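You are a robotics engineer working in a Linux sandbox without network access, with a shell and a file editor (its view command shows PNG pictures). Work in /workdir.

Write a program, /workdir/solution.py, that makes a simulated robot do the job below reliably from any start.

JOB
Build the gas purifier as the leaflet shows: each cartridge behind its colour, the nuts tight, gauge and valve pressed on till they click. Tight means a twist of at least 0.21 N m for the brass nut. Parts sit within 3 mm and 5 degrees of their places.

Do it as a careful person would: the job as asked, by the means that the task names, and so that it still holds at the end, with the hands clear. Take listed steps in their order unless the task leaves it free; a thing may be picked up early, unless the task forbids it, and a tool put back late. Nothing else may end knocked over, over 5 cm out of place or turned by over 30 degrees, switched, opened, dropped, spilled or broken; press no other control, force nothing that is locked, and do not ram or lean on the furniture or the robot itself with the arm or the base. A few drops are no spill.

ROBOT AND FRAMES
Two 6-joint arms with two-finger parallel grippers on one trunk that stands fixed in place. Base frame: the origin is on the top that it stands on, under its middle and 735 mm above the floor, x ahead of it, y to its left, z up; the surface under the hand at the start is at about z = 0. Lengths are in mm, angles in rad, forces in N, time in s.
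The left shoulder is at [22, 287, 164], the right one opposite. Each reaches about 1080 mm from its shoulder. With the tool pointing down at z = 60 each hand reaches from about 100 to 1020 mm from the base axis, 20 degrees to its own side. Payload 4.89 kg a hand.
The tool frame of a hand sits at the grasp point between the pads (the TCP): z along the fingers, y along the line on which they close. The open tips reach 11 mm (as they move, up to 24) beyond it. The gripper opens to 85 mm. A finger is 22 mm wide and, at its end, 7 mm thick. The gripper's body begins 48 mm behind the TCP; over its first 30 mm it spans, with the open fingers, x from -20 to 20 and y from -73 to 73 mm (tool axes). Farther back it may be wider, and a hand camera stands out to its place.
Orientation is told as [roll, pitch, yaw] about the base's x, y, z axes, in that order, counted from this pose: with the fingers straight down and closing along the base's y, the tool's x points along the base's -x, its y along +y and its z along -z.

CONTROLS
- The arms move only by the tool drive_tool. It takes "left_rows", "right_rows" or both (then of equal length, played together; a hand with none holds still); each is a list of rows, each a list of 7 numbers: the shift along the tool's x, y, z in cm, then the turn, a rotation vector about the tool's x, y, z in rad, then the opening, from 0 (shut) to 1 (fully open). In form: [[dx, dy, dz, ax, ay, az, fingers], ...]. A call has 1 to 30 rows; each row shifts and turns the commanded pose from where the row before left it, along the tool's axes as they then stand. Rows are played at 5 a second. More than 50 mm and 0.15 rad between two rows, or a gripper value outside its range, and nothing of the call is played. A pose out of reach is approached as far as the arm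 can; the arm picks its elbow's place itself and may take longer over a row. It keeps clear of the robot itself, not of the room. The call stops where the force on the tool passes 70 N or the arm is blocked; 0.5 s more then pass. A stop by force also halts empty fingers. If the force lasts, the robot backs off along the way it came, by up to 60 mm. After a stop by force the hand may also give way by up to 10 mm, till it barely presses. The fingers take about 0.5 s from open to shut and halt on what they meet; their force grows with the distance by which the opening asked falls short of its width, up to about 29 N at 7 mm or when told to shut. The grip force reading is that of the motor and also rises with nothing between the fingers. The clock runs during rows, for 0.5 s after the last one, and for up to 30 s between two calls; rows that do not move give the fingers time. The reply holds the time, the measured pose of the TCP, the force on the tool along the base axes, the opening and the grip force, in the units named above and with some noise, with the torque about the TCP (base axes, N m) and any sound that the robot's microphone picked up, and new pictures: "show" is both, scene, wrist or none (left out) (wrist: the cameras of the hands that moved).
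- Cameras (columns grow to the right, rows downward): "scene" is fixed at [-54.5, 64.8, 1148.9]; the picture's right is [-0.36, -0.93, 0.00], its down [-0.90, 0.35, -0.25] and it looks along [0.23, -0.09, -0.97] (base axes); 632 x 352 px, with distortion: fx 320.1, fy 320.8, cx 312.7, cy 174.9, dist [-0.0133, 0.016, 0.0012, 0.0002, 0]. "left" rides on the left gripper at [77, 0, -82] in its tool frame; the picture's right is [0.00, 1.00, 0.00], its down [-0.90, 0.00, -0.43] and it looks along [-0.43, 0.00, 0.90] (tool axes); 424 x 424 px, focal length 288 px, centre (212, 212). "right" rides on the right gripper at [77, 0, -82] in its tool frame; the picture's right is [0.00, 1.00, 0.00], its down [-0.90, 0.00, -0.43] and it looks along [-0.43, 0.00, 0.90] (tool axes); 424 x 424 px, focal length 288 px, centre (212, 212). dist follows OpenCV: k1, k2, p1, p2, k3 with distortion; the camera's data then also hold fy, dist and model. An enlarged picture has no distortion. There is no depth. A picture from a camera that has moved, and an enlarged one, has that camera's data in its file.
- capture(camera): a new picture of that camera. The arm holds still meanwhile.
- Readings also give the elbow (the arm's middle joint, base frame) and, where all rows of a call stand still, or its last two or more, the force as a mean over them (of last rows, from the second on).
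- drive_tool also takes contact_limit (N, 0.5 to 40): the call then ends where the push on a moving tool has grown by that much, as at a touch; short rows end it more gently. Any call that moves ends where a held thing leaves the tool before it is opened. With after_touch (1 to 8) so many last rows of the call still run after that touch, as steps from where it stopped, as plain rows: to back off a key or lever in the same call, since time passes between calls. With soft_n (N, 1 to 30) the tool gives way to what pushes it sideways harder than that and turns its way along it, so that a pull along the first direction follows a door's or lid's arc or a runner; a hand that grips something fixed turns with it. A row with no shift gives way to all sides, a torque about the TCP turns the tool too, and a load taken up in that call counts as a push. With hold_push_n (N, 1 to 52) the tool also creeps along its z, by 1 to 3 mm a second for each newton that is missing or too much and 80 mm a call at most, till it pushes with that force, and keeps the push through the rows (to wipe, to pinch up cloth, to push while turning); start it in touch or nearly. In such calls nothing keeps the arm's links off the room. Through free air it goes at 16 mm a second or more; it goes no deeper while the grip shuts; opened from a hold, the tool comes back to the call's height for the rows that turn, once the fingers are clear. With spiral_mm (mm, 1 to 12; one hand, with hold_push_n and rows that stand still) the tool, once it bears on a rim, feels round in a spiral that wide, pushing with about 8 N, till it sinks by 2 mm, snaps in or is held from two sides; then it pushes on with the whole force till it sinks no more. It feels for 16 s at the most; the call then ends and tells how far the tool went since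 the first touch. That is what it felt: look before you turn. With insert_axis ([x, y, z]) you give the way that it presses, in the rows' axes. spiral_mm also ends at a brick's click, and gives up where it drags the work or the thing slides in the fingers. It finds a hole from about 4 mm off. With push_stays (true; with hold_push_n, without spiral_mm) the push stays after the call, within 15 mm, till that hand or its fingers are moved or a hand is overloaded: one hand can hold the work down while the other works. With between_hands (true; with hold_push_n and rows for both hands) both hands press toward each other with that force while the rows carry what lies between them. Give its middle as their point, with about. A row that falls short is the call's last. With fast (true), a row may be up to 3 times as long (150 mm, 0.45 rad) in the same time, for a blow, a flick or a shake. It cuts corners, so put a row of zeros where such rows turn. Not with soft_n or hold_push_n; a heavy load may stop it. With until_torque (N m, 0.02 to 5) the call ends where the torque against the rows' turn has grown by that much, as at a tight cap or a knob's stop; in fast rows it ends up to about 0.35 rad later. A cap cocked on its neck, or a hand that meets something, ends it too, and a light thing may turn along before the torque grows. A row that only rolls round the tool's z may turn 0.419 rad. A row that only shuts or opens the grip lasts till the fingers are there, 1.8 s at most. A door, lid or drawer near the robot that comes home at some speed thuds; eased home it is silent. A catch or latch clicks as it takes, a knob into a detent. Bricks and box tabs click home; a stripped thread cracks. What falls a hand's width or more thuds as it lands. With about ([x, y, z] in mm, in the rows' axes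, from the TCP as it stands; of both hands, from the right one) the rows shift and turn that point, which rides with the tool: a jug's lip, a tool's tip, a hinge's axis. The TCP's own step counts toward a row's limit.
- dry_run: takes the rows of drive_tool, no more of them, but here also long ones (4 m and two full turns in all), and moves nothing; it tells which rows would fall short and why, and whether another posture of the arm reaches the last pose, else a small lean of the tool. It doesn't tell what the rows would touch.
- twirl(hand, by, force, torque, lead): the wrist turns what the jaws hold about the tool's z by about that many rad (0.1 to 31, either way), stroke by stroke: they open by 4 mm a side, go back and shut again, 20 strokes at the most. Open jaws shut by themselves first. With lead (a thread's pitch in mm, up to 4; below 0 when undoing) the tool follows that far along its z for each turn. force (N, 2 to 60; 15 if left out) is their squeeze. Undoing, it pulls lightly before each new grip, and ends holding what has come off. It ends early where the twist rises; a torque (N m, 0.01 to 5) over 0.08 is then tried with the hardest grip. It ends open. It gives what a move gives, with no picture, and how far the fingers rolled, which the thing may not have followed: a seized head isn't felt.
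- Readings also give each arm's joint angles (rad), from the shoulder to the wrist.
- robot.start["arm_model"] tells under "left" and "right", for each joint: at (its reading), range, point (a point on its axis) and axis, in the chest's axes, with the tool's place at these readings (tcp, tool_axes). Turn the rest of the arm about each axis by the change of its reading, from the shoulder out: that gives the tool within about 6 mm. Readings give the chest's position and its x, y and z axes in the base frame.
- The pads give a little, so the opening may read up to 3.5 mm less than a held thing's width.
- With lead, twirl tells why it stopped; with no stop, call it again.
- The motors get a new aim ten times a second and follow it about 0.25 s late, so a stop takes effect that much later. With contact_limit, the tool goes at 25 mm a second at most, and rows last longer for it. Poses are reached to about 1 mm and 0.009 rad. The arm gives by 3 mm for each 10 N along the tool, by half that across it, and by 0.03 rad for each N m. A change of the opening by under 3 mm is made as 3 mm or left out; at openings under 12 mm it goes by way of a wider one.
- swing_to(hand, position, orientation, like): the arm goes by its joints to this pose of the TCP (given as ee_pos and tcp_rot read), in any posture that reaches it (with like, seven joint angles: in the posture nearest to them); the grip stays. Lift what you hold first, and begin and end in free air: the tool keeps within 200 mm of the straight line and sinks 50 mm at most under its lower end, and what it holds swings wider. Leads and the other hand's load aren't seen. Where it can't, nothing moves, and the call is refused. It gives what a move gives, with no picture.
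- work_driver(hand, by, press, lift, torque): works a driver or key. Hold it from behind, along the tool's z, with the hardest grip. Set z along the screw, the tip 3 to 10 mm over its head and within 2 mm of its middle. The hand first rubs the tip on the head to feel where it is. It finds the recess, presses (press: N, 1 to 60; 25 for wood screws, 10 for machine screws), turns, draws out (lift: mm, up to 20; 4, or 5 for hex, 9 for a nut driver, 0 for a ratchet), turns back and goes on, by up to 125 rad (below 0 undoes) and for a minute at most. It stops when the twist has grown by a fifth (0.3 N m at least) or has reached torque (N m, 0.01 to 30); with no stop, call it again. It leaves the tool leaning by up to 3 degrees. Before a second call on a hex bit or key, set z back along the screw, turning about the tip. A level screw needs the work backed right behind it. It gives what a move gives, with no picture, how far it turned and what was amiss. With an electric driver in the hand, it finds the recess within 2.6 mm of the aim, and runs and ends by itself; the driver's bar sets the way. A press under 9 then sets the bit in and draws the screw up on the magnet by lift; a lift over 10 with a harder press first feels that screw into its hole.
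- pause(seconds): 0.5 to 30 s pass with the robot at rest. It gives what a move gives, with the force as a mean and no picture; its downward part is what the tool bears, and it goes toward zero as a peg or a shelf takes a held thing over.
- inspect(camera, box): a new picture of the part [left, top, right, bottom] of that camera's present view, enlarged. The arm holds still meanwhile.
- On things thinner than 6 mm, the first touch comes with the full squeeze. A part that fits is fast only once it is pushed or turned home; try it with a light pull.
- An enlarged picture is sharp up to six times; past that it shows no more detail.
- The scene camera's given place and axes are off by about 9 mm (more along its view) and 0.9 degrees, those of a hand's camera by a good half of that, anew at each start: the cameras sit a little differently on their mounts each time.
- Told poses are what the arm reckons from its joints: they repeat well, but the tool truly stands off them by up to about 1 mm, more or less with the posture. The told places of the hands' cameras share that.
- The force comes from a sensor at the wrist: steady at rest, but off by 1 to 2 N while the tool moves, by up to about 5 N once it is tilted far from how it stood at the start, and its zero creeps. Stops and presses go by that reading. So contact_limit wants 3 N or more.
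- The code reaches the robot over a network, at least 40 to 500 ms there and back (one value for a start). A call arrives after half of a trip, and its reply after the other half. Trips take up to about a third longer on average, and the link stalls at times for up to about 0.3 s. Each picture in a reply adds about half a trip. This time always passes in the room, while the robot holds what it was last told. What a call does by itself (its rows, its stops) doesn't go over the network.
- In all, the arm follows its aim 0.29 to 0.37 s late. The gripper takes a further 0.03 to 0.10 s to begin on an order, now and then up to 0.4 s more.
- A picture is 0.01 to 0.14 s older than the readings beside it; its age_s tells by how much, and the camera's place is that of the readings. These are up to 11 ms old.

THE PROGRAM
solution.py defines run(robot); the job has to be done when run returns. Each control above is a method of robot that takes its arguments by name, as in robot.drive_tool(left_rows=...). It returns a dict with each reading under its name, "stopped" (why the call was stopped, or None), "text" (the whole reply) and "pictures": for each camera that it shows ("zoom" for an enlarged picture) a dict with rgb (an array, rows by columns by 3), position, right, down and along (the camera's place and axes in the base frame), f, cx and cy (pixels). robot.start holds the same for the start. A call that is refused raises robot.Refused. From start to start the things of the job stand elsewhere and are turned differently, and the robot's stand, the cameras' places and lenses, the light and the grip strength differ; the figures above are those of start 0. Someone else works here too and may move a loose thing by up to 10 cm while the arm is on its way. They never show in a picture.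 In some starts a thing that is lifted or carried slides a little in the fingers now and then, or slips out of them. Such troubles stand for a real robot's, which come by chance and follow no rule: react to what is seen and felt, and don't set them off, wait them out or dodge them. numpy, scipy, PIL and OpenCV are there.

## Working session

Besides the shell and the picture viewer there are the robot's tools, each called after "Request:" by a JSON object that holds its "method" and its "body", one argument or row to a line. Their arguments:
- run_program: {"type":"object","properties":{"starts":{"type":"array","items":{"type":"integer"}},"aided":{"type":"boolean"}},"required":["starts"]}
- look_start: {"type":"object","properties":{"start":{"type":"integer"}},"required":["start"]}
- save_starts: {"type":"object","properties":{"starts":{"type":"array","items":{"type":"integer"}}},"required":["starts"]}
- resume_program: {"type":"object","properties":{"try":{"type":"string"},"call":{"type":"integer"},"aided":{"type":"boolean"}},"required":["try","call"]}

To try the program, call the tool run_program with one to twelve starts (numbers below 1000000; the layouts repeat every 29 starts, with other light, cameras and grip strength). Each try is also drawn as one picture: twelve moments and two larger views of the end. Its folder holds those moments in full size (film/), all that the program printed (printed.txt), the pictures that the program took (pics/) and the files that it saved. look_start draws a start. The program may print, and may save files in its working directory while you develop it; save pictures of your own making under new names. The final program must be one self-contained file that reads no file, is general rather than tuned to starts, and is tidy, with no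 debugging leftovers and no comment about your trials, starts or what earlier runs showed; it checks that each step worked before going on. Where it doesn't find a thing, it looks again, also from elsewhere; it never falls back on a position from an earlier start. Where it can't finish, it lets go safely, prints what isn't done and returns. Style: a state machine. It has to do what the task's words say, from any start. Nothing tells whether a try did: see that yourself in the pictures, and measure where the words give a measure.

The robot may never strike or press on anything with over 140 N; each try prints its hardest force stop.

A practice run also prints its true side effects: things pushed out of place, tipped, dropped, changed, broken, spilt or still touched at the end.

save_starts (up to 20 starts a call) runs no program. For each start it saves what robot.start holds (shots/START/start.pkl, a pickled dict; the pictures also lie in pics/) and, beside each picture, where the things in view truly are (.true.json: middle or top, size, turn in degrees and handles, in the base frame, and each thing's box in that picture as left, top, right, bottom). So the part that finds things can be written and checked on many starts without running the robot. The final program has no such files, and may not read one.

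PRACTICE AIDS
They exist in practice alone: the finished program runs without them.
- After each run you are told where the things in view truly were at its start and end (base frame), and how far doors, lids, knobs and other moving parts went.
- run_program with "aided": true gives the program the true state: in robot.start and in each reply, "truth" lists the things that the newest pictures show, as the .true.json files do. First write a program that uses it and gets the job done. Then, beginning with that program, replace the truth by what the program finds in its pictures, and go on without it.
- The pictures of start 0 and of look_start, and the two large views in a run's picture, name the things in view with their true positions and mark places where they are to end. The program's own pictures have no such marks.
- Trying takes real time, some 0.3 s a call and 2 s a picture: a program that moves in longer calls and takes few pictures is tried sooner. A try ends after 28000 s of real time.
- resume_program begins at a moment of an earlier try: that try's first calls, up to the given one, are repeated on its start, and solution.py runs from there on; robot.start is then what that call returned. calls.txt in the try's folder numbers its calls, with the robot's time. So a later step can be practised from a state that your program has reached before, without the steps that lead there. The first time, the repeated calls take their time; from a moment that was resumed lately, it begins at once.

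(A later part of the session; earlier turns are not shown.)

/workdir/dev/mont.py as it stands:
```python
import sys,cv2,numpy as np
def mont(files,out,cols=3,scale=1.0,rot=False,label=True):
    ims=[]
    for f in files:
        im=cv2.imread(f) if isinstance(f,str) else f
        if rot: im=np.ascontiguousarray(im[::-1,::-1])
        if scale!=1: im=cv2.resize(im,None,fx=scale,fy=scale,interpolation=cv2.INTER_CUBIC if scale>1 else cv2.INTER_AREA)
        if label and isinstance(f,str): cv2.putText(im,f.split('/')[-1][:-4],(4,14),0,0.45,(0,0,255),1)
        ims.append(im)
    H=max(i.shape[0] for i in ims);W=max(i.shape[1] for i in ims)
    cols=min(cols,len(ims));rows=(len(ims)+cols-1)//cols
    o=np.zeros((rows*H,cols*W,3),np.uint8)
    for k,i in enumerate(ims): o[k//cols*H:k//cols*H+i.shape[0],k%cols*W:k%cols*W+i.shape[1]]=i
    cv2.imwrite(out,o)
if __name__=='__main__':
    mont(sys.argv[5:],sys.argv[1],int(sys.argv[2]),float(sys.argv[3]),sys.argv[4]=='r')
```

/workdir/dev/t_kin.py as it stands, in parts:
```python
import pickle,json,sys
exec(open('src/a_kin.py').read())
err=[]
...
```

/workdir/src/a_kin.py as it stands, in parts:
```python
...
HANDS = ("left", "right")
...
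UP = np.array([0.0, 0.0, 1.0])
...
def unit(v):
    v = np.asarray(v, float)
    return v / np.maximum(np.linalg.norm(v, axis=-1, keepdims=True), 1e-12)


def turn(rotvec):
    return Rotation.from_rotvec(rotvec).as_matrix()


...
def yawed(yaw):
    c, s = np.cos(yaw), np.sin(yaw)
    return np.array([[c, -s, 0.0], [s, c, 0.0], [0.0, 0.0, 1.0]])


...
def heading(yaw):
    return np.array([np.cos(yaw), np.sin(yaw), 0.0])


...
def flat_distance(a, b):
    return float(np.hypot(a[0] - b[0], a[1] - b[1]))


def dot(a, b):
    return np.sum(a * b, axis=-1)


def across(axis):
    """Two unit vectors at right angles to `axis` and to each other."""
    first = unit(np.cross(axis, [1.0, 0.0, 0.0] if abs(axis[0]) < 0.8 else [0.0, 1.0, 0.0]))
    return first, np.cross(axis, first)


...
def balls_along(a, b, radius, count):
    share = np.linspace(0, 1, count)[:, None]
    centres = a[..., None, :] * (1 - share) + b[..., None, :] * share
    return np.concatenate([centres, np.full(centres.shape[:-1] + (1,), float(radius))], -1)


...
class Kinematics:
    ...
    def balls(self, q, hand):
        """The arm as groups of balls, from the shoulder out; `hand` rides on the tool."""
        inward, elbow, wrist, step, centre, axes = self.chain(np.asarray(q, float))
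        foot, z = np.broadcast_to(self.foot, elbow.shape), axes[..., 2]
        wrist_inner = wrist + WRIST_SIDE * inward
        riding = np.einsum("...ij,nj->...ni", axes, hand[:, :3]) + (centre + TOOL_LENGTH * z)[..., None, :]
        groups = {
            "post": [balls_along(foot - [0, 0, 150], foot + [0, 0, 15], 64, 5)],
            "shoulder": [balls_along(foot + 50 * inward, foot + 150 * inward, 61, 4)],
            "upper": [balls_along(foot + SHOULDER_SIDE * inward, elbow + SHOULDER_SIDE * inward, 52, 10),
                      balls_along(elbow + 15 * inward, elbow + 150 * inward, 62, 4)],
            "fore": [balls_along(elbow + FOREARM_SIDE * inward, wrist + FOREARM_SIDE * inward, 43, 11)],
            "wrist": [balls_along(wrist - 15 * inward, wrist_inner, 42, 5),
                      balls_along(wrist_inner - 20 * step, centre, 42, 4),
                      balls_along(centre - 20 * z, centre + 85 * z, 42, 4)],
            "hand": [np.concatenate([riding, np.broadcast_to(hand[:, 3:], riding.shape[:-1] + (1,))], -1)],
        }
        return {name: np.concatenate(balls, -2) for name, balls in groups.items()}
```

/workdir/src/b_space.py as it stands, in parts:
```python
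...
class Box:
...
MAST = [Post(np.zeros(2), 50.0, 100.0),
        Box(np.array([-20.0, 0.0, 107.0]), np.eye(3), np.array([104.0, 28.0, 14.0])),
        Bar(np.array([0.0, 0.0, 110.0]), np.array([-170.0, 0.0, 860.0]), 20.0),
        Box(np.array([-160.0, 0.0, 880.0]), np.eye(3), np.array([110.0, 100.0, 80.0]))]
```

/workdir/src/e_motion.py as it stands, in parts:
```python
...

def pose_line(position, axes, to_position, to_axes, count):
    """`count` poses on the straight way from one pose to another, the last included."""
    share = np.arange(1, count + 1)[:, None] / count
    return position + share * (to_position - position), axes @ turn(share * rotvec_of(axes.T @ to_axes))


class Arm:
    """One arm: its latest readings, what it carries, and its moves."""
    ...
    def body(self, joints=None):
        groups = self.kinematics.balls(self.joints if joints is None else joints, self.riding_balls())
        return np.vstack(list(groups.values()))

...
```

View /workdir/v/a.png

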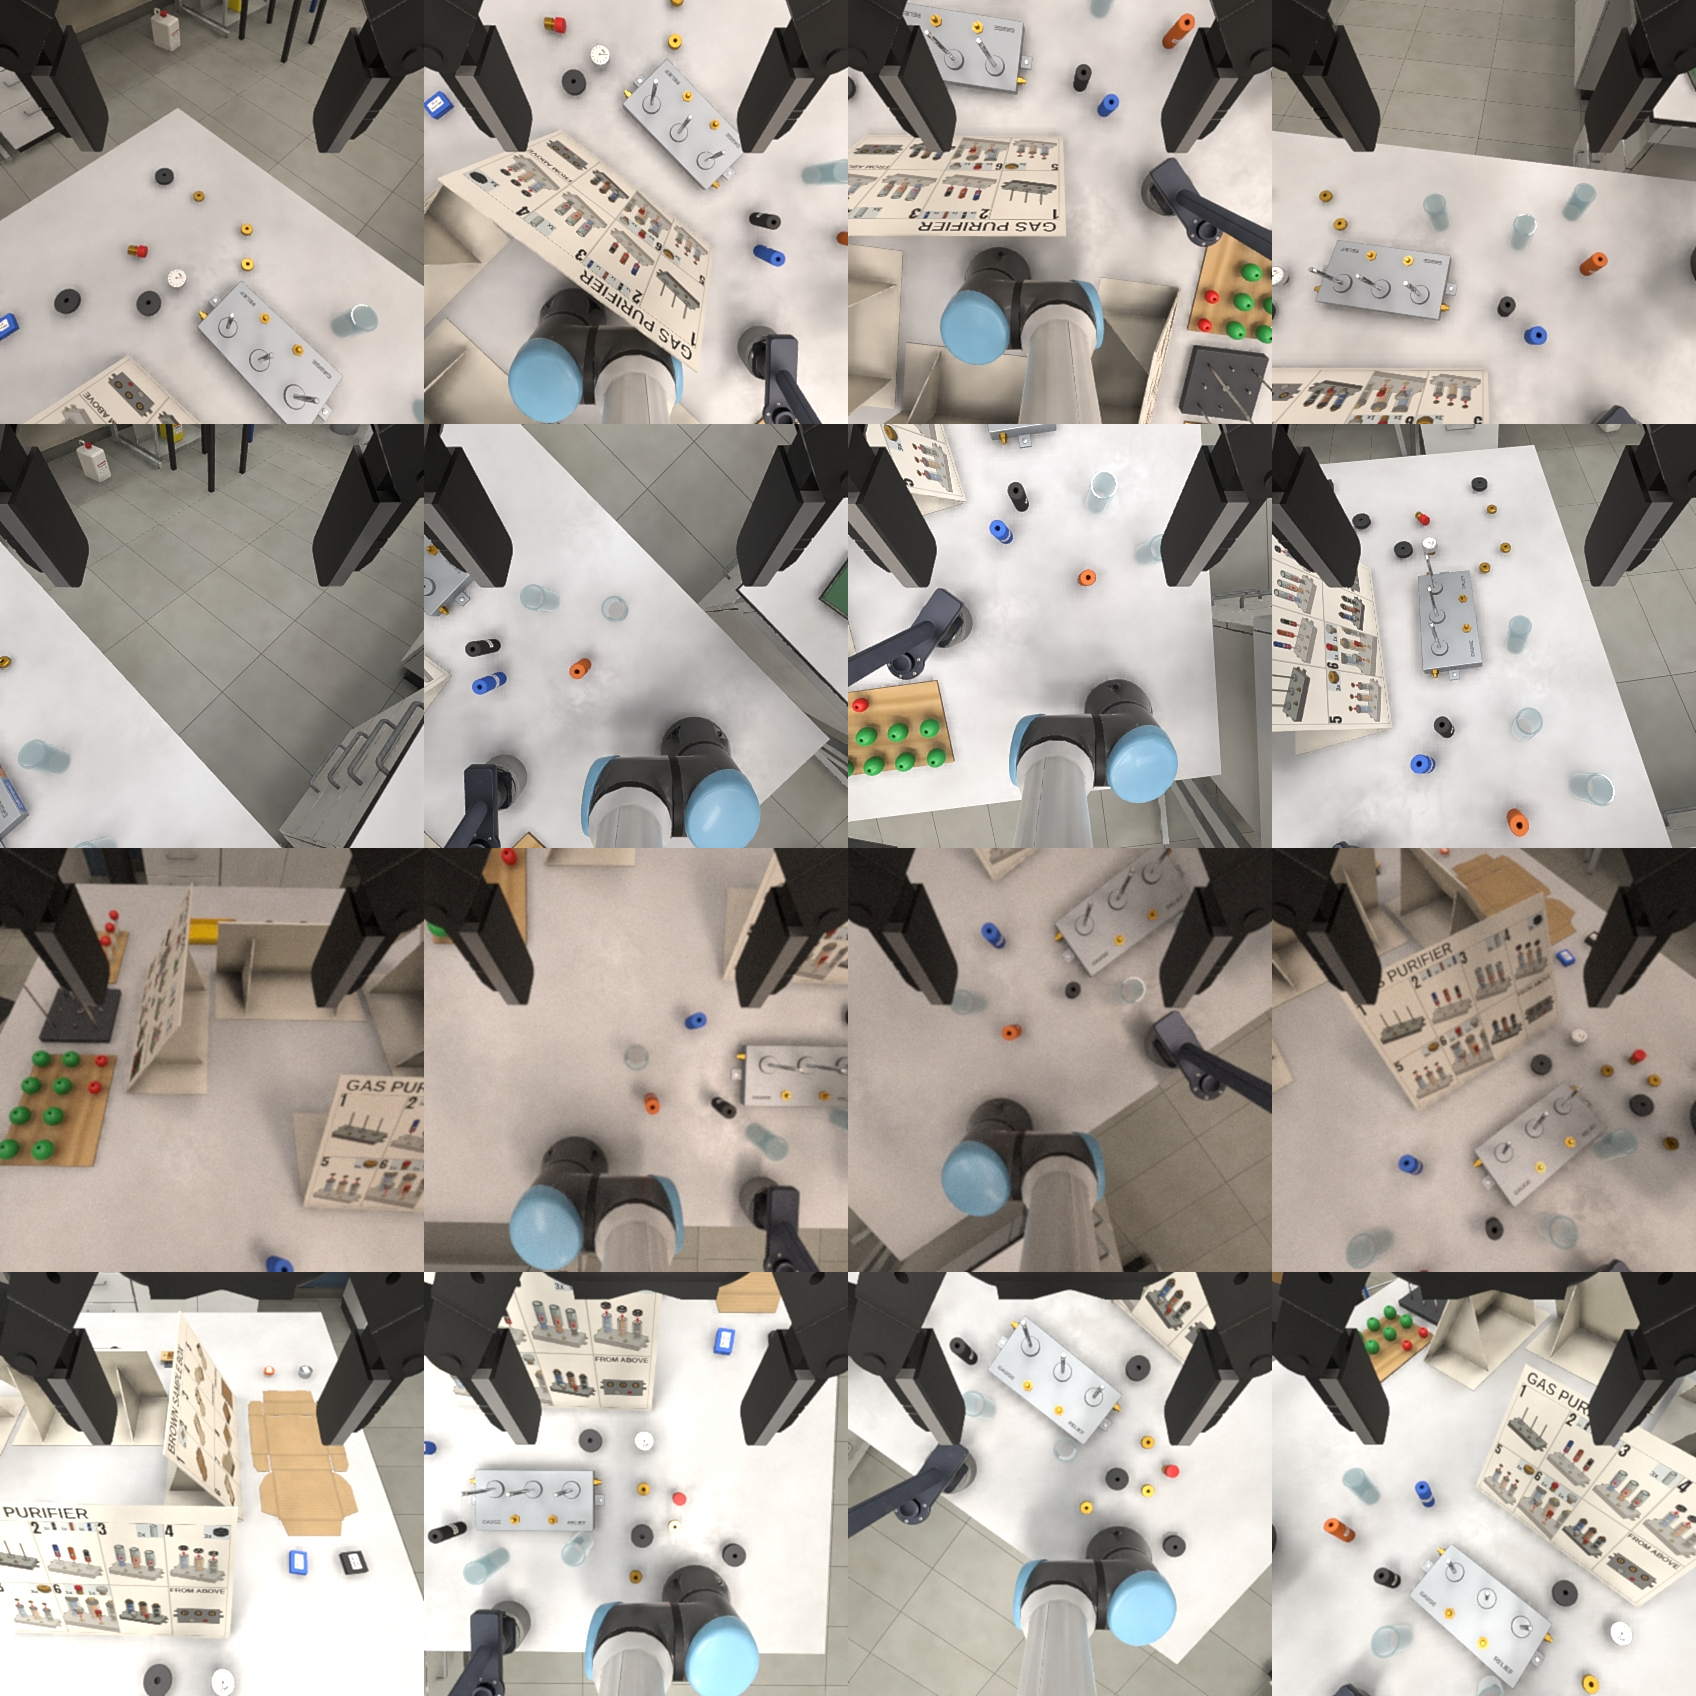

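```bash
cd /workdir; cat > src/c_view.py <<'E'


# ---------------------------------------------------------------- pictures

LIGHTER = np.array([1.0, 1.0, 1.0]) / 3
YELLOWER = np.array([0.5, 0.5, -1.0])
ANY_STEP = np.zeros(3)


def step_up(value, low, high):
    return np.clip((value - low) / (high - low), 0, 1)


class View:
    """One picture of a hand's camera, with the robot's own parts masked out."""

    def __init__(self, picture, arm, robot_balls):
        self.arm = arm
        self.rgb = np.asarray(picture["rgb"], np.float32)
        self.size = np.array(self.rgb.shape[1::-1])
        self.focal = float(picture["f"])
        self.centre = np.array([picture["cx"], picture["cy"]]) - 0.5
        self.told_place = np.array(picture["position"], float)
        told_axes = np.array([picture["right"], picture["down"], picture["along"]], float).T
        self.told_axes = Rotation.from_matrix(told_axes).as_matrix()
        self.robot_balls = robot_balls
        self.smooth = cv2.GaussianBlur(self.rgb, (0, 0), 0.8)
        self.refresh()

    def refresh(self):
        """Takes up the arm's latest estimate of how the camera sits on its mount."""
        self.place, self.axes = self.camera(self.arm.mount_error)
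        self.open = ~self.cover(self.robot_balls)
        self.cache = {}

    def camera(self, error):
        return self.told_place + self.told_axes @ error[:3], self.told_axes @ turn(error[3:])

    def project(self, points, error=None):
        place, axes = (self.place, self.axes) if error is None else self.camera(error)
        local = (points - place) @ axes
        return self.centre + self.focal * local[..., :2] / np.maximum(local[..., 2:], 1e-3)

    def rays(self, pixels):
        flat = (np.asarray(pixels, float) - self.centre) / self.focal
        return np.concatenate([flat, np.ones(flat.shape[:-1] + (1,))], -1) @ self.axes.T

    def on_level(self, pixels, z):
        rays = self.rays(pixels)
        return self.place + rays * (z - self.place[2]) / np.minimum(rays[..., 2:], -1e-3)

    def pixel_size(self, point):
        return float((point - self.place) @ self.axes[:, 2]) / self.focal

    def cover(self, balls):
        """The pixels that these balls hide."""
        small = 4
        columns, rows = np.meshgrid(*[(np.arange(n // small) + 0.5) * small - 0.5 for n in self.size])
        rays = unit(self.rays(np.stack([columns, rows], -1))).astype(np.float32)
        offsets = balls[:, :3] - self.place
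        squares = dot(offsets, offsets) - balls[:, 3] ** 2
        ahead = squares > 25
        hit = (rays @ offsets[ahead].T.astype(np.float32) > np.sqrt(squares[ahead])).any(-1)
        return cv2.resize(hit.astype(np.float32), tuple(self.size)) > 0.2

    def outline(self, points, grow=0):
        """The pixels inside the convex outline of these points."""
        mask = np.zeros(self.rgb.shape[:2], np.uint8)
        pixels = np.clip(self.project(points), -3e4, 3e4)[(points - self.place) @ self.axes[:, 2] > 5]
        if len(pixels) > 2:
            hull = np.round(cv2.convexHull(pixels.astype(np.float32)) * 16).astype(np.int32)
            cv2.fillConvexPoly(mask, hull, 1, cv2.LINE_8, 4)
            if grow:
                cv2.polylines(mask, [hull], True, 1, int(2 * grow + 1), cv2.LINE_8, 4)
        return mask > 0

    def sample(self, image, pixels):
        """The image's values at these pixels; zero outside it."""
        flat = np.clip(pixels, -1e4, 1e4).reshape(-1, pixels.shape[-2], 2).astype(np.float32)
        values = cv2.remap(image.astype(np.float32, copy=False), flat, None, cv2.INTER_LINEAR)
        return values.reshape(pixels.shape[:-1] + image.shape[2:])

    def tones(self):
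        """The picture with the table's own colour, light and vignetting divided out."""
        if "tones" not in self.cache:
            small = cv2.resize(self.rgb, None, fx=0.25, fy=0.25, interpolation=cv2.INTER_AREA) + 2
            usable = cv2.resize(self.open.astype(np.float32), small.shape[1::-1]) > 0.99
            light = small.mean(2)
            bright = usable & (light >= np.percentile(light[usable], 65)) if usable.sum() > 50 else light > 0
            white = np.median(small[bright], 0)
            tint = small / white / (small / white).mean(2, keepdims=True)
            plain = usable & (np.abs(tint - 1).max(2) < 0.035)
            table = np.broadcast_to(white, small.shape)
            for share in (0.62, 0.85, 0.9):
                weight = (plain & (light > share * table.mean(2))).astype(np.float32)[..., None]
                total = cv2.GaussianBlur(small * weight, (0, 0), 9) + 0.01 * white
                table = total / (cv2.GaussianBlur(weight, (0, 0), 9)[..., None] + 0.01)
            self.cache["tones"] = (self.smooth + 2) / cv2.resize(table.astype(np.float32), tuple(self.size))
        return self.cache["tones"]

    def colour(self, name):
        """How much each pixel looks like this colour, from 0 to 1."""
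        if name not in self.cache:
            self.cache[name] = COLOURS[name](*np.moveaxis(self.tones(), -1, 0)).astype(np.float32)
        return self.cache[name]


def redness(r, g, b):
    """0 for yellow, 1 for pure red."""
    return (r - g) / np.maximum(r - b, 0.03)


def warmth(r, g, b):
    return (r - b) / (r + 0.1)


COLOURS = {
    "brass": lambda r, g, b: step_up(warmth(r, g, b), 0.2, 0.4) * step_up(redness(r, g, b), 0.58, 0.45),
    "orange": lambda r, g, b: (step_up(warmth(r, g, b), 0.25, 0.45) * step_up(redness(r, g, b), 0.42, 0.55)
                               * step_up(redness(r, g, b), 0.93, 0.83)),
    "red": lambda r, g, b: step_up(warmth(r, g, b), 0.22, 0.4) * step_up(redness(r, g, b), 0.8, 0.92),
    "blue": lambda r, g, b: step_up((b - (r + g) / 2) / (b + 0.1), 0.22, 0.4),
    "black": lambda r, g, b: step_up(np.maximum(np.maximum(r, g), b), 0.62, 0.45) * step_up(abs(r - b), 0.2, 0.12),
    "clear": lambda r, g, b: (step_up(((g + b) / 2 - r) / (g + 0.1), 0.015, 0.07) * step_up(g, 0.3, 0.45)
                              * step_up((b - g) / (g + 0.1), 0.2, 0.12)),
}


# ---------------------------------------------------------------- fitting edges

@dataclass
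class Edges:
    """Points on a thing's visible edges, each with its tangent, outward way and colour step."""
    points: np.ndarray
    tangents: np.ndarray
    outward: np.ndarray
    inside: np.ndarray

    @staticmethod
    def of(points, tangents, outward, inside):
        return Edges(*(np.broadcast_to(np.asarray(a, float), points.shape)
                       for a in (points, tangents, outward, inside)))

    @staticmethod
    def join(pieces):
        return Edges(*(np.vstack(arrays) for arrays in zip(*(vars(p).values() for p in pieces))))

    def where(self, keep):
        return Edges(*(a[keep] for a in vars(self).values()))


def line_edges(start, end, outward, inside, spacing=4.0):
    count = max(int(np.linalg.norm(end - start) / spacing), 2)
    return Edges.of(start + (np.arange(count)[:, None] + 0.5) / count * (end - start), unit(end - start),
                    outward, inside)


def ring_edges(centre, axis, radius, inside, count=48):
    first, second = across(axis)
    angle = np.arange(count)[:, None] * 2 * np.pi / count
    outward = np.cos(angle) * first + np.sin(angle) * second
    return Edges.of(centre + radius * outward, np.cross(axis, outward), outward, inside)


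def facing(edges, eye):
    """How squarely the wall at each edge point faces the eye; below zero it is turned away."""
    return dot(edges.outward, unit(eye - edges.points))


def flank_edges(foot, axis, length, radius, eye, inside, spacing=3.0):
    """The two lines along which a cylinder's wall turns away from the eye."""
    toward = eye - foot - ((eye - foot) @ axis) * axis
    share = radius / max(np.linalg.norm(toward), radius)
    toward, lines = unit(toward), []
    for side in (-1, 1):
        outward = share * toward + side * np.sqrt(1 - share ** 2) * np.cross(axis, toward)
        start = foot + radius * outward
        lines.append(line_edges(start, start + length * axis, outward, inside, spacing))
    return Edges.join(lines).where(np.full(2 * len(lines[0].points), share < 0.7))


def hidden_by(edges, eye, foot, axis, length, radius):
    """Which edge points a cylinder hides from the eye."""
    sight = eye - edges.points
    start, speed = (edges.points - foot) @ axis, sight @ axis
    speed = np.where(np.abs(speed) < 1e-6, 1e-6, speed)
    first, last = np.clip(np.sort([-start / speed, (length - start) / speed], 0), 0, 1)
    offset, drift = edges.points - foot - start[:, None] * axis, sight - speed[:, None] * axis
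    nearest = np.clip(-dot(offset, drift) / np.maximum(dot(drift, drift), 1e-9), first, last)
    return (last > first) & (np.linalg.norm(offset + nearest[:, None] * drift, axis=1) < radius)


@dataclass
class Sighting:
    """Where the edge points of a thing (in its own frame) were found in a view."""
    view: View
    points: np.ndarray
    pixels: np.ndarray
    normals: np.ndarray
    weights: np.ndarray
    looked_for: int

    def misfit(self, place, axes, error=None):
        return dot(self.view.project(place + self.points @ axes.T, error) - self.pixels, self.normals)


def sight_edges(view, edges, place, axes, reach, usable=None):
    """Looks `reach` pixels to both sides of each edge point for the step in colour."""
    points = place + edges.points @ axes.T
    pixels = view.project(points)
    along = unit(view.project(points + 0.2 * edges.tangents @ axes.T) - pixels)
    normals = along[:, ::-1] * [1, -1]
    normals *= np.sign(dot(normals, view.project(points + 0.2 * edges.outward @ axes.T) - pixels) + 1e-12)[:, None]
    offsets = np.arange(-reach - 1, reach + 1.01, 0.5)
    lines = pixels[:, None] + offsets[:, None] * normals[:, None]
    seen = np.zeros(len(points), bool)
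    if len(points):
        seen = (view.sample(view.open if usable is None else usable, lines) > 0.99).all(1)
    if not seen.any():
        return Sighting(view, np.zeros((0, 3)), np.zeros((0, 2)), np.zeros((0, 2)), np.zeros(0), 0)
    lines, along, inside = lines[seen], along[seen], edges.inside[seen]
    profile = np.mean([view.sample(view.tones(), lines + k * along[:, None]) for k in (-1.0, 0.0, 1.0)], 0)
    fall = profile[:, :-2] - profile[:, 2:]
    strength = np.where(inside.any(1)[:, None], dot(fall, inside[:, None]), np.linalg.norm(fall, axis=2) / 1.7)
    offsets = offsets[1:-1]
    peaks = (strength[:, 1:-1] >= strength[:, :-2]) & (strength[:, 1:-1] > strength[:, 2:])
    rating = np.where(peaks, strength[:, 1:-1], -1) * np.exp(-0.5 * (offsets[1:-1] / reach) ** 2)
    best, rows = rating.argmax(1) + 1, np.arange(len(rating))
    before, peak, after = (strength[rows, best + k] for k in (-1, 0, 1))
    found = offsets[best] + 0.25 * (before - after) / np.minimum(before - 2 * peak + after, -1e-9)
    good = (rating.max(1) > 0) & (peak > 0.008)
    return Sighting(view, edges.points[seen][good], (pixels[seen] + found[:, None] * normals[seen])[good],
                    normals[seen][good], np.sqrt(step_up(peak[good], 0.0, 0.06)), int(seen.sum()))


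def robust_fit(misfit, start, prior, tolerance):
    """Minimises pixel misfits, with outliers played down, and the `prior` terms in full."""
    values = np.array(start, float)
    for _ in range(6):
        base = misfit(values)
        slopes = np.stack([(misfit(values + 1e-4 * e) - base) / 1e-4 for e in np.eye(len(values))], 1)
        weight = 1 / (1 + (base / tolerance) ** 2)
        pull = prior(values)
        pull_slopes = np.stack([(prior(values + 1e-4 * e) - pull) / 1e-4 for e in np.eye(len(values))], 1)
        values -= np.linalg.lstsq(np.vstack([slopes * weight[:, None], pull_slopes]),
                                  np.concatenate([base * weight, pull]), rcond=None)[0]
    return values


def fit_pose(views, edges_for, pose_of, start, spread, reaches, usable=None):
    """Fits a thing's pose to its edges; gives the parameters and the share of edges that agree."""
    values, agreeing, looked_for = np.array(start, float), 0.0, 0
    for reach in reaches:
        place, axes = pose_of(values)
        sightings = [sight_edges(view, edges_for((view.place - place) @ axes), place, axes, reach, usable)
                     for view in views]
        looked_for = sum(s.looked_for for s in sightings)
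        if sum(len(s.points) for s in sightings) < 8:
            return values, 0.0

        def misfit(v):
            pose = pose_of(v)
            return np.concatenate([s.misfit(*pose) * s.weights for s in sightings])

        values = robust_fit(misfit, values, lambda v: (v - start) / spread, max(0.6, reach / 3))
        agreeing = sum((s.weights * (np.abs(s.misfit(*pose_of(values))) < 0.9)).sum() for s in sightings)
    return values, agreeing / max(looked_for, 1)
E
cat > src/d1_manifold.py <<'E'


# ---------------------------------------------------------------- the manifold

# Its own frame: the origin is on the table under the middle rod, x toward its back, y toward the gauge.
BLOCK_FRONT, BLOCK_BACK, BLOCK_SIDE, BLOCK_TOP = -87.5, 39.5, 122.0, 30.0
ROD_PITCH, ROD_RADIUS, ROD_TOP = 79.0, 4.0, 152.0
BOSS_RADIUS, BOSS_TOP = 18.0, 38.0
PORT_AHEAD, PORT_SIDE, PORT_RADIUS, PORT_TOP = -63.5, 39.0, 4.5, 47.0
HEX_RADIUS, HEX_TOP = 11.0, 35.0


def manifold_edges(eye):
    corners = np.array([[BLOCK_FRONT, -BLOCK_SIDE, BLOCK_TOP], [BLOCK_BACK, -BLOCK_SIDE, BLOCK_TOP],
                        [BLOCK_BACK, BLOCK_SIDE, BLOCK_TOP], [BLOCK_FRONT, BLOCK_SIDE, BLOCK_TOP]])
    pieces = []
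    for start, end in zip(corners, np.roll(corners, -1, 0)):
        edge = line_edges(start, end, unit(np.cross(end - start, UP)), LIGHTER)
        pieces += [edge.where(facing(edge, eye) > 0.1),
                   line_edges(start, end, edge.outward[0], ANY_STEP).where(facing(edge, eye) < -0.02)]
    for y in (-ROD_PITCH, 0.0, ROD_PITCH):
        for z, inside in ((BOSS_TOP, LIGHTER), (BLOCK_TOP, -LIGHTER)):
            ring = ring_edges(np.array([0.0, y, z]), UP, BOSS_RADIUS, inside)
            pieces.append(ring.where(facing(ring, eye) > 0.15))
        pieces.append(flank_edges(np.array([0.0, y, BOSS_TOP + 5]), UP, ROD_TOP - BOSS_TOP - 20, ROD_RADIUS,
                                  eye, -LIGHTER))
    for y in (-PORT_SIDE, PORT_SIDE):
        corners = [np.array([PORT_AHEAD, y, 0.0]) + HEX_RADIUS * heading(k * np.pi / 3) for k in range(7)]
        for start, end in zip(corners, corners[1:]):
            outward = unit(np.cross(end - start, UP))
            z = BLOCK_TOP if outward @ (eye - start) > 0 else HEX_TOP
            edge = line_edges(start + z * UP, end + z * UP, outward, YELLOWER, 2.5)
            pieces.append(edge.where(~hidden_by(edge, eye, np.array([PORT_AHEAD, y, HEX_TOP]), UP,
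                                                PORT_TOP - HEX_TOP + 1, PORT_RADIUS + 1)))
    return Edges.join(pieces)


def level_pose(values):
    """The pose of an upright thing from x, y, yaw and, if given, its height over the table."""
    return np.array([values[0], values[1], values[3] if len(values) > 3 else 0.0]), yawed(values[2])


def spot_manifold(view):
    """The manifold's x, y and yaw from its pair of brass ports, and how well its edges agree."""
    count, _, stats, centres = cv2.connectedComponentsWithStats(
        ((view.colour("brass") > 0.3) & view.open).astype(np.uint8))
    spots = view.on_level(centres[1:], HEX_TOP + 2)
    ports = [spot for spot, area in zip(spots, stats[1:, cv2.CC_STAT_AREA])
             if 100 < area * view.pixel_size(spot) ** 2 < 900]
    best, best_share = None, 0.0
    for gauge_port in ports:
        for valve_port in ports:
            if abs(flat_distance(gauge_port, valve_port) - 2 * PORT_SIDE) < 8:
                side = gauge_port - valve_port
                yaw = np.arctan2(-side[0], side[1])
                start = np.array([*((gauge_port + valve_port) / 2 - PORT_AHEAD * heading(yaw))[:2], yaw])
                values, share = fit_pose([view], manifold_edges, level_pose, start, np.array([5.0, 5.0, 0.05]),
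                                         (5, 3, 2))
                shown = view.sample(view.open, view.project(
                    level_pose(values)[0] + manifold_edges(1e3 * UP).points @ yawed(values[2]).T)[None]).mean()
                if share * min(1.0, shown / 0.7) > best_share:
                    best, best_share = values, share * min(1.0, shown / 0.7)
    return best, best_share
E
cat > dev/off.py <<'E'
import pickle,json,sys,glob,time,os
sys.path.insert(0,'dev')
from mont import mont
for f in sorted(glob.glob('src/[a-e]*.py')): exec(compile(open(f).read(),f,'exec'))
class FakeRobot: pass
class FCell:
    def __init__(s,start=None):
        s.robot=FakeRobot();s.robot.start=start or pickle.load(open('shots/0/start.pkl','rb'));s.readings=s.robot.start;s.floor=0;s.arms={h:Arm(s,h) for h in HANDS}
    def obstacles(s,ignore=()): return []
    def view(s,p,slack=5):
        s.readings=p['read'];arm=s.arms[p['cam']]
        b=np.vstack([a.body() for a in s.arms.values()]+[MAST_BALLS]);b[:,3]+=slack
        v=View(p,arm,b);v.tag=p['tag'];v.pic=p;return v
def draw(view,pts,col=(0,0,255),im=None,k=2):
    if im is None:
        im=cv2.resize(np.clip(view.rgb[:,:,::-1]*np.where(view.open,1,.6)[...,None]+np.where(view.open,0,1)[...,None]*np.array([0,40,0]),0,255).astype(np.uint8),None,fx=k,fy=k,interpolation=cv2.INTER_CUBIC)
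    for u in view.project(pts):
        if np.abs(u).max()<5000: cv2.circle(im,tuple(np.round(((u+.5)*k-.5)*8).astype(int)),7,col,-1,cv2.LINE_AA,3)
    return im
E
cat >> src/b_space.py <<'E'
MAST_BALLS = np.vstack([balls_along(MAST[2].start, MAST[2].end, 22, 30), balls_along(20 * UP, 80 * UP, 56, 3),
                        balls_along(np.array([-105.0, 0.0, 107.0]), np.array([65.0, 0.0, 107.0]), 36, 8)])
E
cat > dev/t_man.py <<'E'
exec(open('dev/off.py').read())
ims=[]
for n in (23,24,13,9):
    c=FCell()
    for p in pickle.load(open(f'runs/007_start{n}/shots.pkl','rb')):
        v=c.view(p);t=time.time();b,s=spot_manifold(v)
        print(n,p['cam'],p['tag'],None if b is None else b.round(2),round(s,2),round(time.time()-t,2))
        if b is not None and n in(13,9) and len(ims)<6:
            pl,ax=level_pose(b);ims.append(draw(v,pl+manifold_edges((v.place-pl)@ax).points@ax.T))
mont(ims,'v/a.png',3,0.7,True)
E
python3 dev/t_man.py
```

```text
23 left ov0 [478.33 199.78   2.36] 0.86 0.18
23 left ov1 [477.36 198.23   2.35] 0.71 0.15
23 left ov2 [480.09 190.86   2.34] 0.61 0.06
23 left ov3 [481.49 194.4    2.36] 0.7 0.12
23 right ov0 None 0.0 0.01
23 right ov1 None 0.0 0.01
23 right ov2 None 0.0 0.01
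23 right ov3 [465.87 195.21   2.36] 0.61 0.13
24 left ov0 None 0.0 0.01
24 left ov1 None 0.0 0.02
24 left ov2 None 0.0 0.02
24 left ov3 [ 240.62 -223.16    0.  ] 0.54 0.17
24 right ov0 None 0.0 0.01
24 right ov1 [ 2.6160e+02 -2.1766e+02 -1.0000e-02] 0.86 0.22
24 right ov2 [ 2.5804e+02 -2.1302e+02 -1.0000e-02] 0.9 0.22
24 right ov3 None 0.0 0.01
13 left ov0 None 0.0 0.01
13 left ov1 [ 3.0053e+02 -6.6810e+01 -2.0000e-02] 0.67 0.07
13 left ov2 [ 3.0085e+02 -6.9500e+01 -1.0000e-02] 0.71 0.08
13 left ov3 [ 3.0629e+02 -6.7540e+01 -1.0000e-02] 0.8 0.07
13 right ov0 [ 991.49 -260.04    1.6 ] 0.21 0.09
13 right ov1 [300.2  -74.51  -0.  ] 0.74 0.09
13 right ov2 [300.01 -76.2   -0.  ] 0.88 0.09
13 right ov3 [302.48 -72.91  -0.  ] 0.97 0.09
9 left ov0 None 0.0 0.01
9 left ov1 None 0.0 0.01
9 left ov2 [ 302.99 -126.54   -0.  ] 0.54 0.08
9 left ov3 [ 3.0081e+02 -1.2652e+02 -1.0000e-02] 0.75 0.23
9 right ov0 [1091.98 -313.3     1.52] 0.22 0.14
9 right ov1 [ 311.89 -121.71   -0.  ] 0.7 0.28
9 right ov2 [ 309.87 -118.03   -0.  ] 0.85 0.23
9 right ov3 [ 3.0891e+02 -1.1656e+02 -1.0000e-02] 0.92 0.09
```

View /workdir/v/a.png

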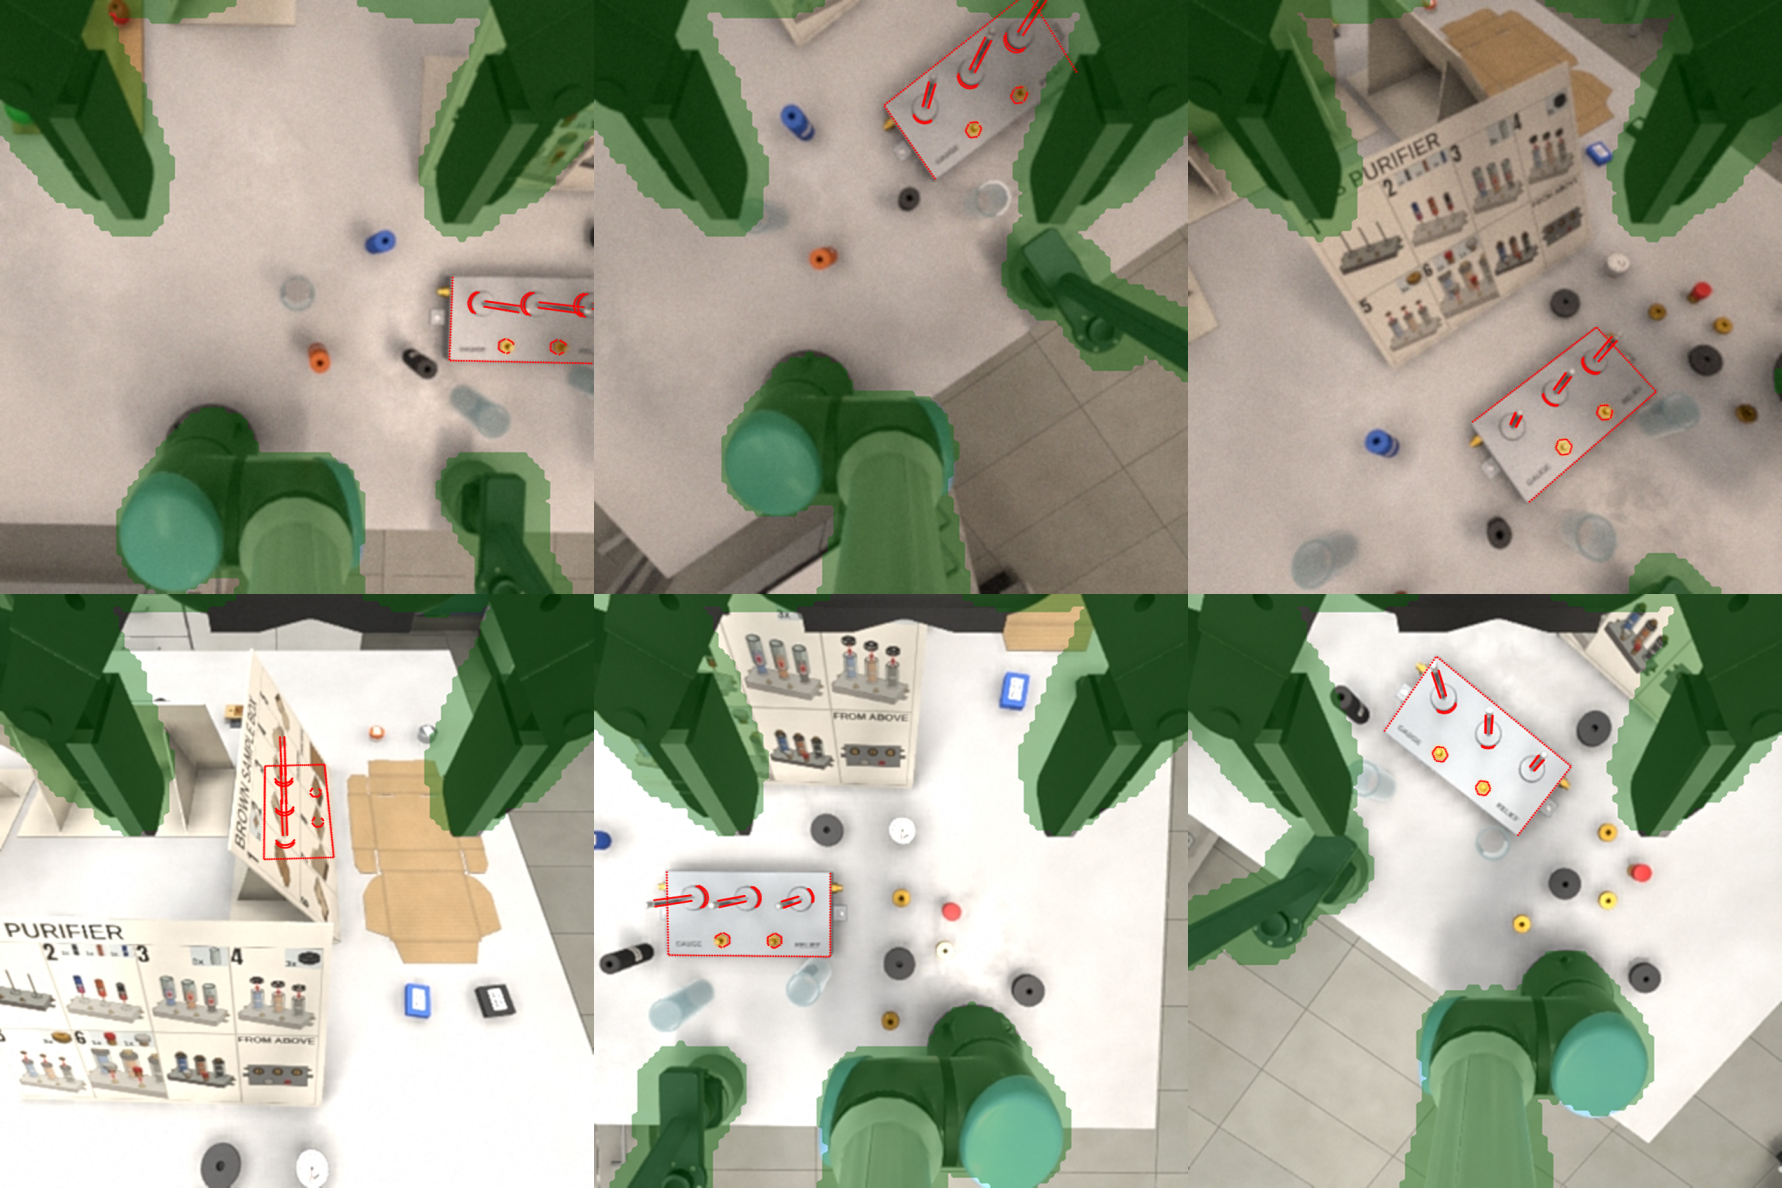

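```bash
cd /workdir; python3 - <<'E'
s=open('src/a_kin.py').read()
s=s.replace('''"post": [balls_along(foot - [0, 0, 150], foot + [0, 0, 15], 64, 5)],
            "shoulder": [balls_along(foot + 50 * inward, foot + 150 * inward, 61, 4)],''','''"post": [balls_along(foot - [0, 0, 130], foot + [0, 0, 15], 64, 5),
                     balls_along(foot - [0, 0, 175], foot, 80, 1)],
            "shoulder": [balls_along(foot + 50 * inward, foot + 160 * inward, 61, 5)],''')
s=s.replace("elbow + 150 * inward, 62, 4)","elbow + 155 * inward, 62, 4)")
open('src/a_kin.py','w').write(s)
E
cat > src/d2_boards.py <<'E'


# ---------------------------------------------------------------- leaflets

def features(view):
    if "features" not in view.cache:
        grey = cv2.cvtColor(np.clip(view.tones() * 220, 0, 255).astype(np.uint8), cv2.COLOR_RGB2GRAY)
        keys, descriptors = cv2.SIFT_create(contrastThreshold=0.015, sigma=1.2).detectAndCompute(
            grey, view.open.astype(np.uint8))
        rays = unit(view.rays(np.array([key.pt for key in keys]).reshape(-1, 2) - 0.25))
        view.cache["features"] = rays, descriptors
    return view.cache["features"]


def raised_points(views):
    """Points well above the table, triangulated from the features that two views share."""
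    points = [np.zeros((0, 3))]
    for k, first in enumerate(views):
        for second in views[:k]:
            base = second.place - first.place
            (rays_a, marks_a), (rays_b, marks_b) = features(first), features(second)
            if np.linalg.norm(base) < 60 or min(len(rays_a), len(rays_b)) < 2:
                continue
            cosine = rays_a @ rays_b.T
            sine2 = np.maximum(1 - cosine ** 2, 1e-6)
            depth_a = ((rays_a @ base)[:, None] - cosine * (rays_b @ base)) / sine2
            z = first.place[2] + depth_a * rays_a[:, 2:]
            off_plane = np.abs(unit(np.cross(base, rays_a)) @ rays_b.T)
            possible = (off_plane < 0.03) & (sine2 > 0.01) & (depth_a > 80) & (z > -30) & (z < 330)
            unlike = np.sqrt(np.maximum(dot(marks_a, marks_a)[:, None] - 2 * marks_a @ marks_b.T
                                        + dot(marks_b, marks_b), 0))
            unlike = np.where(possible, unlike, 420.0)
            best, next_best = np.partition(unlike, 1, axis=1)[:, :2].T
            match = unlike.argmin(1)
            good = (best < 0.75 * next_best) & (unlike.argmin(0)[match] == np.arange(len(match)))
            points.append(first.place + depth_a[good, match[good]][:, None] * rays_a[good])
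    points = np.vstack(points)
    return points[(points[:, 2] > 15) & (np.hypot(points[:, 0], points[:, 1]) < 1400)]
E
cat > dev/t_brd.py <<'E'
exec(open('dev/off.py').read())
ims=[]
for n in (23,24,13,9):
    c=FCell();V=[c.view(p) for p in pickle.load(open(f'runs/007_start{n}/shots.pkl','rb'))]
    t=time.time();P=raised_points(V);print(len(P),time.time()-t)
    im=np.full((700,800,3),255,np.uint8);s=.5
    for p in P: cv2.circle(im,(int(400-p[1]*s),int(600-p[0]*s)),2,tuple(int(x) for x in cv2.applyColorMap(np.uint8([[min(255,p[2]/280*255)]]),cv2.COLORMAP_JET)[0,0]),-1)
    t=[t for t in json.load(open(f'shots/{n}/pics/000_scene.true.json'))['things'] if t['name']=='purifier leaflet'][0]
    B=Box(np.array(t['centre']),yawed(np.radians(t['yaw'])),np.array(t['size'])/2).corners()[[0,2,6,4]]
    cv2.polylines(im,[np.int32(np.c_[400-B[:,1]*s,600-B[:,0]*s])],True,(0,0,0))
    L=(P-[*t['centre'][:2],0])@yawed(np.radians(t['yaw']));k=(abs(L[:,0])<230)&(abs(L[:,1])<120)
    print(np.polyfit(L[k,2],L[k,1],1),k.sum())
    for p in L[k]: cv2.circle(im,(int(110+p[1]),int(290-p[2])),1,(0,0,0),-1)
    ims.append(im)
mont(ims,'v/a.png',2,0.8,False)
E
python3 dev/t_brd.py
```

```text
577 1.0045909881591797
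[  0.47514938 -97.73726901] 247
1379 1.7735545635223389
[  0.45602177 -82.82219946] 1079
981 1.0150551795959473
[  0.49082589 -85.95954467] 778
1447 1.2795331478118896
[  0.48114929 -89.02795289] 1058
```

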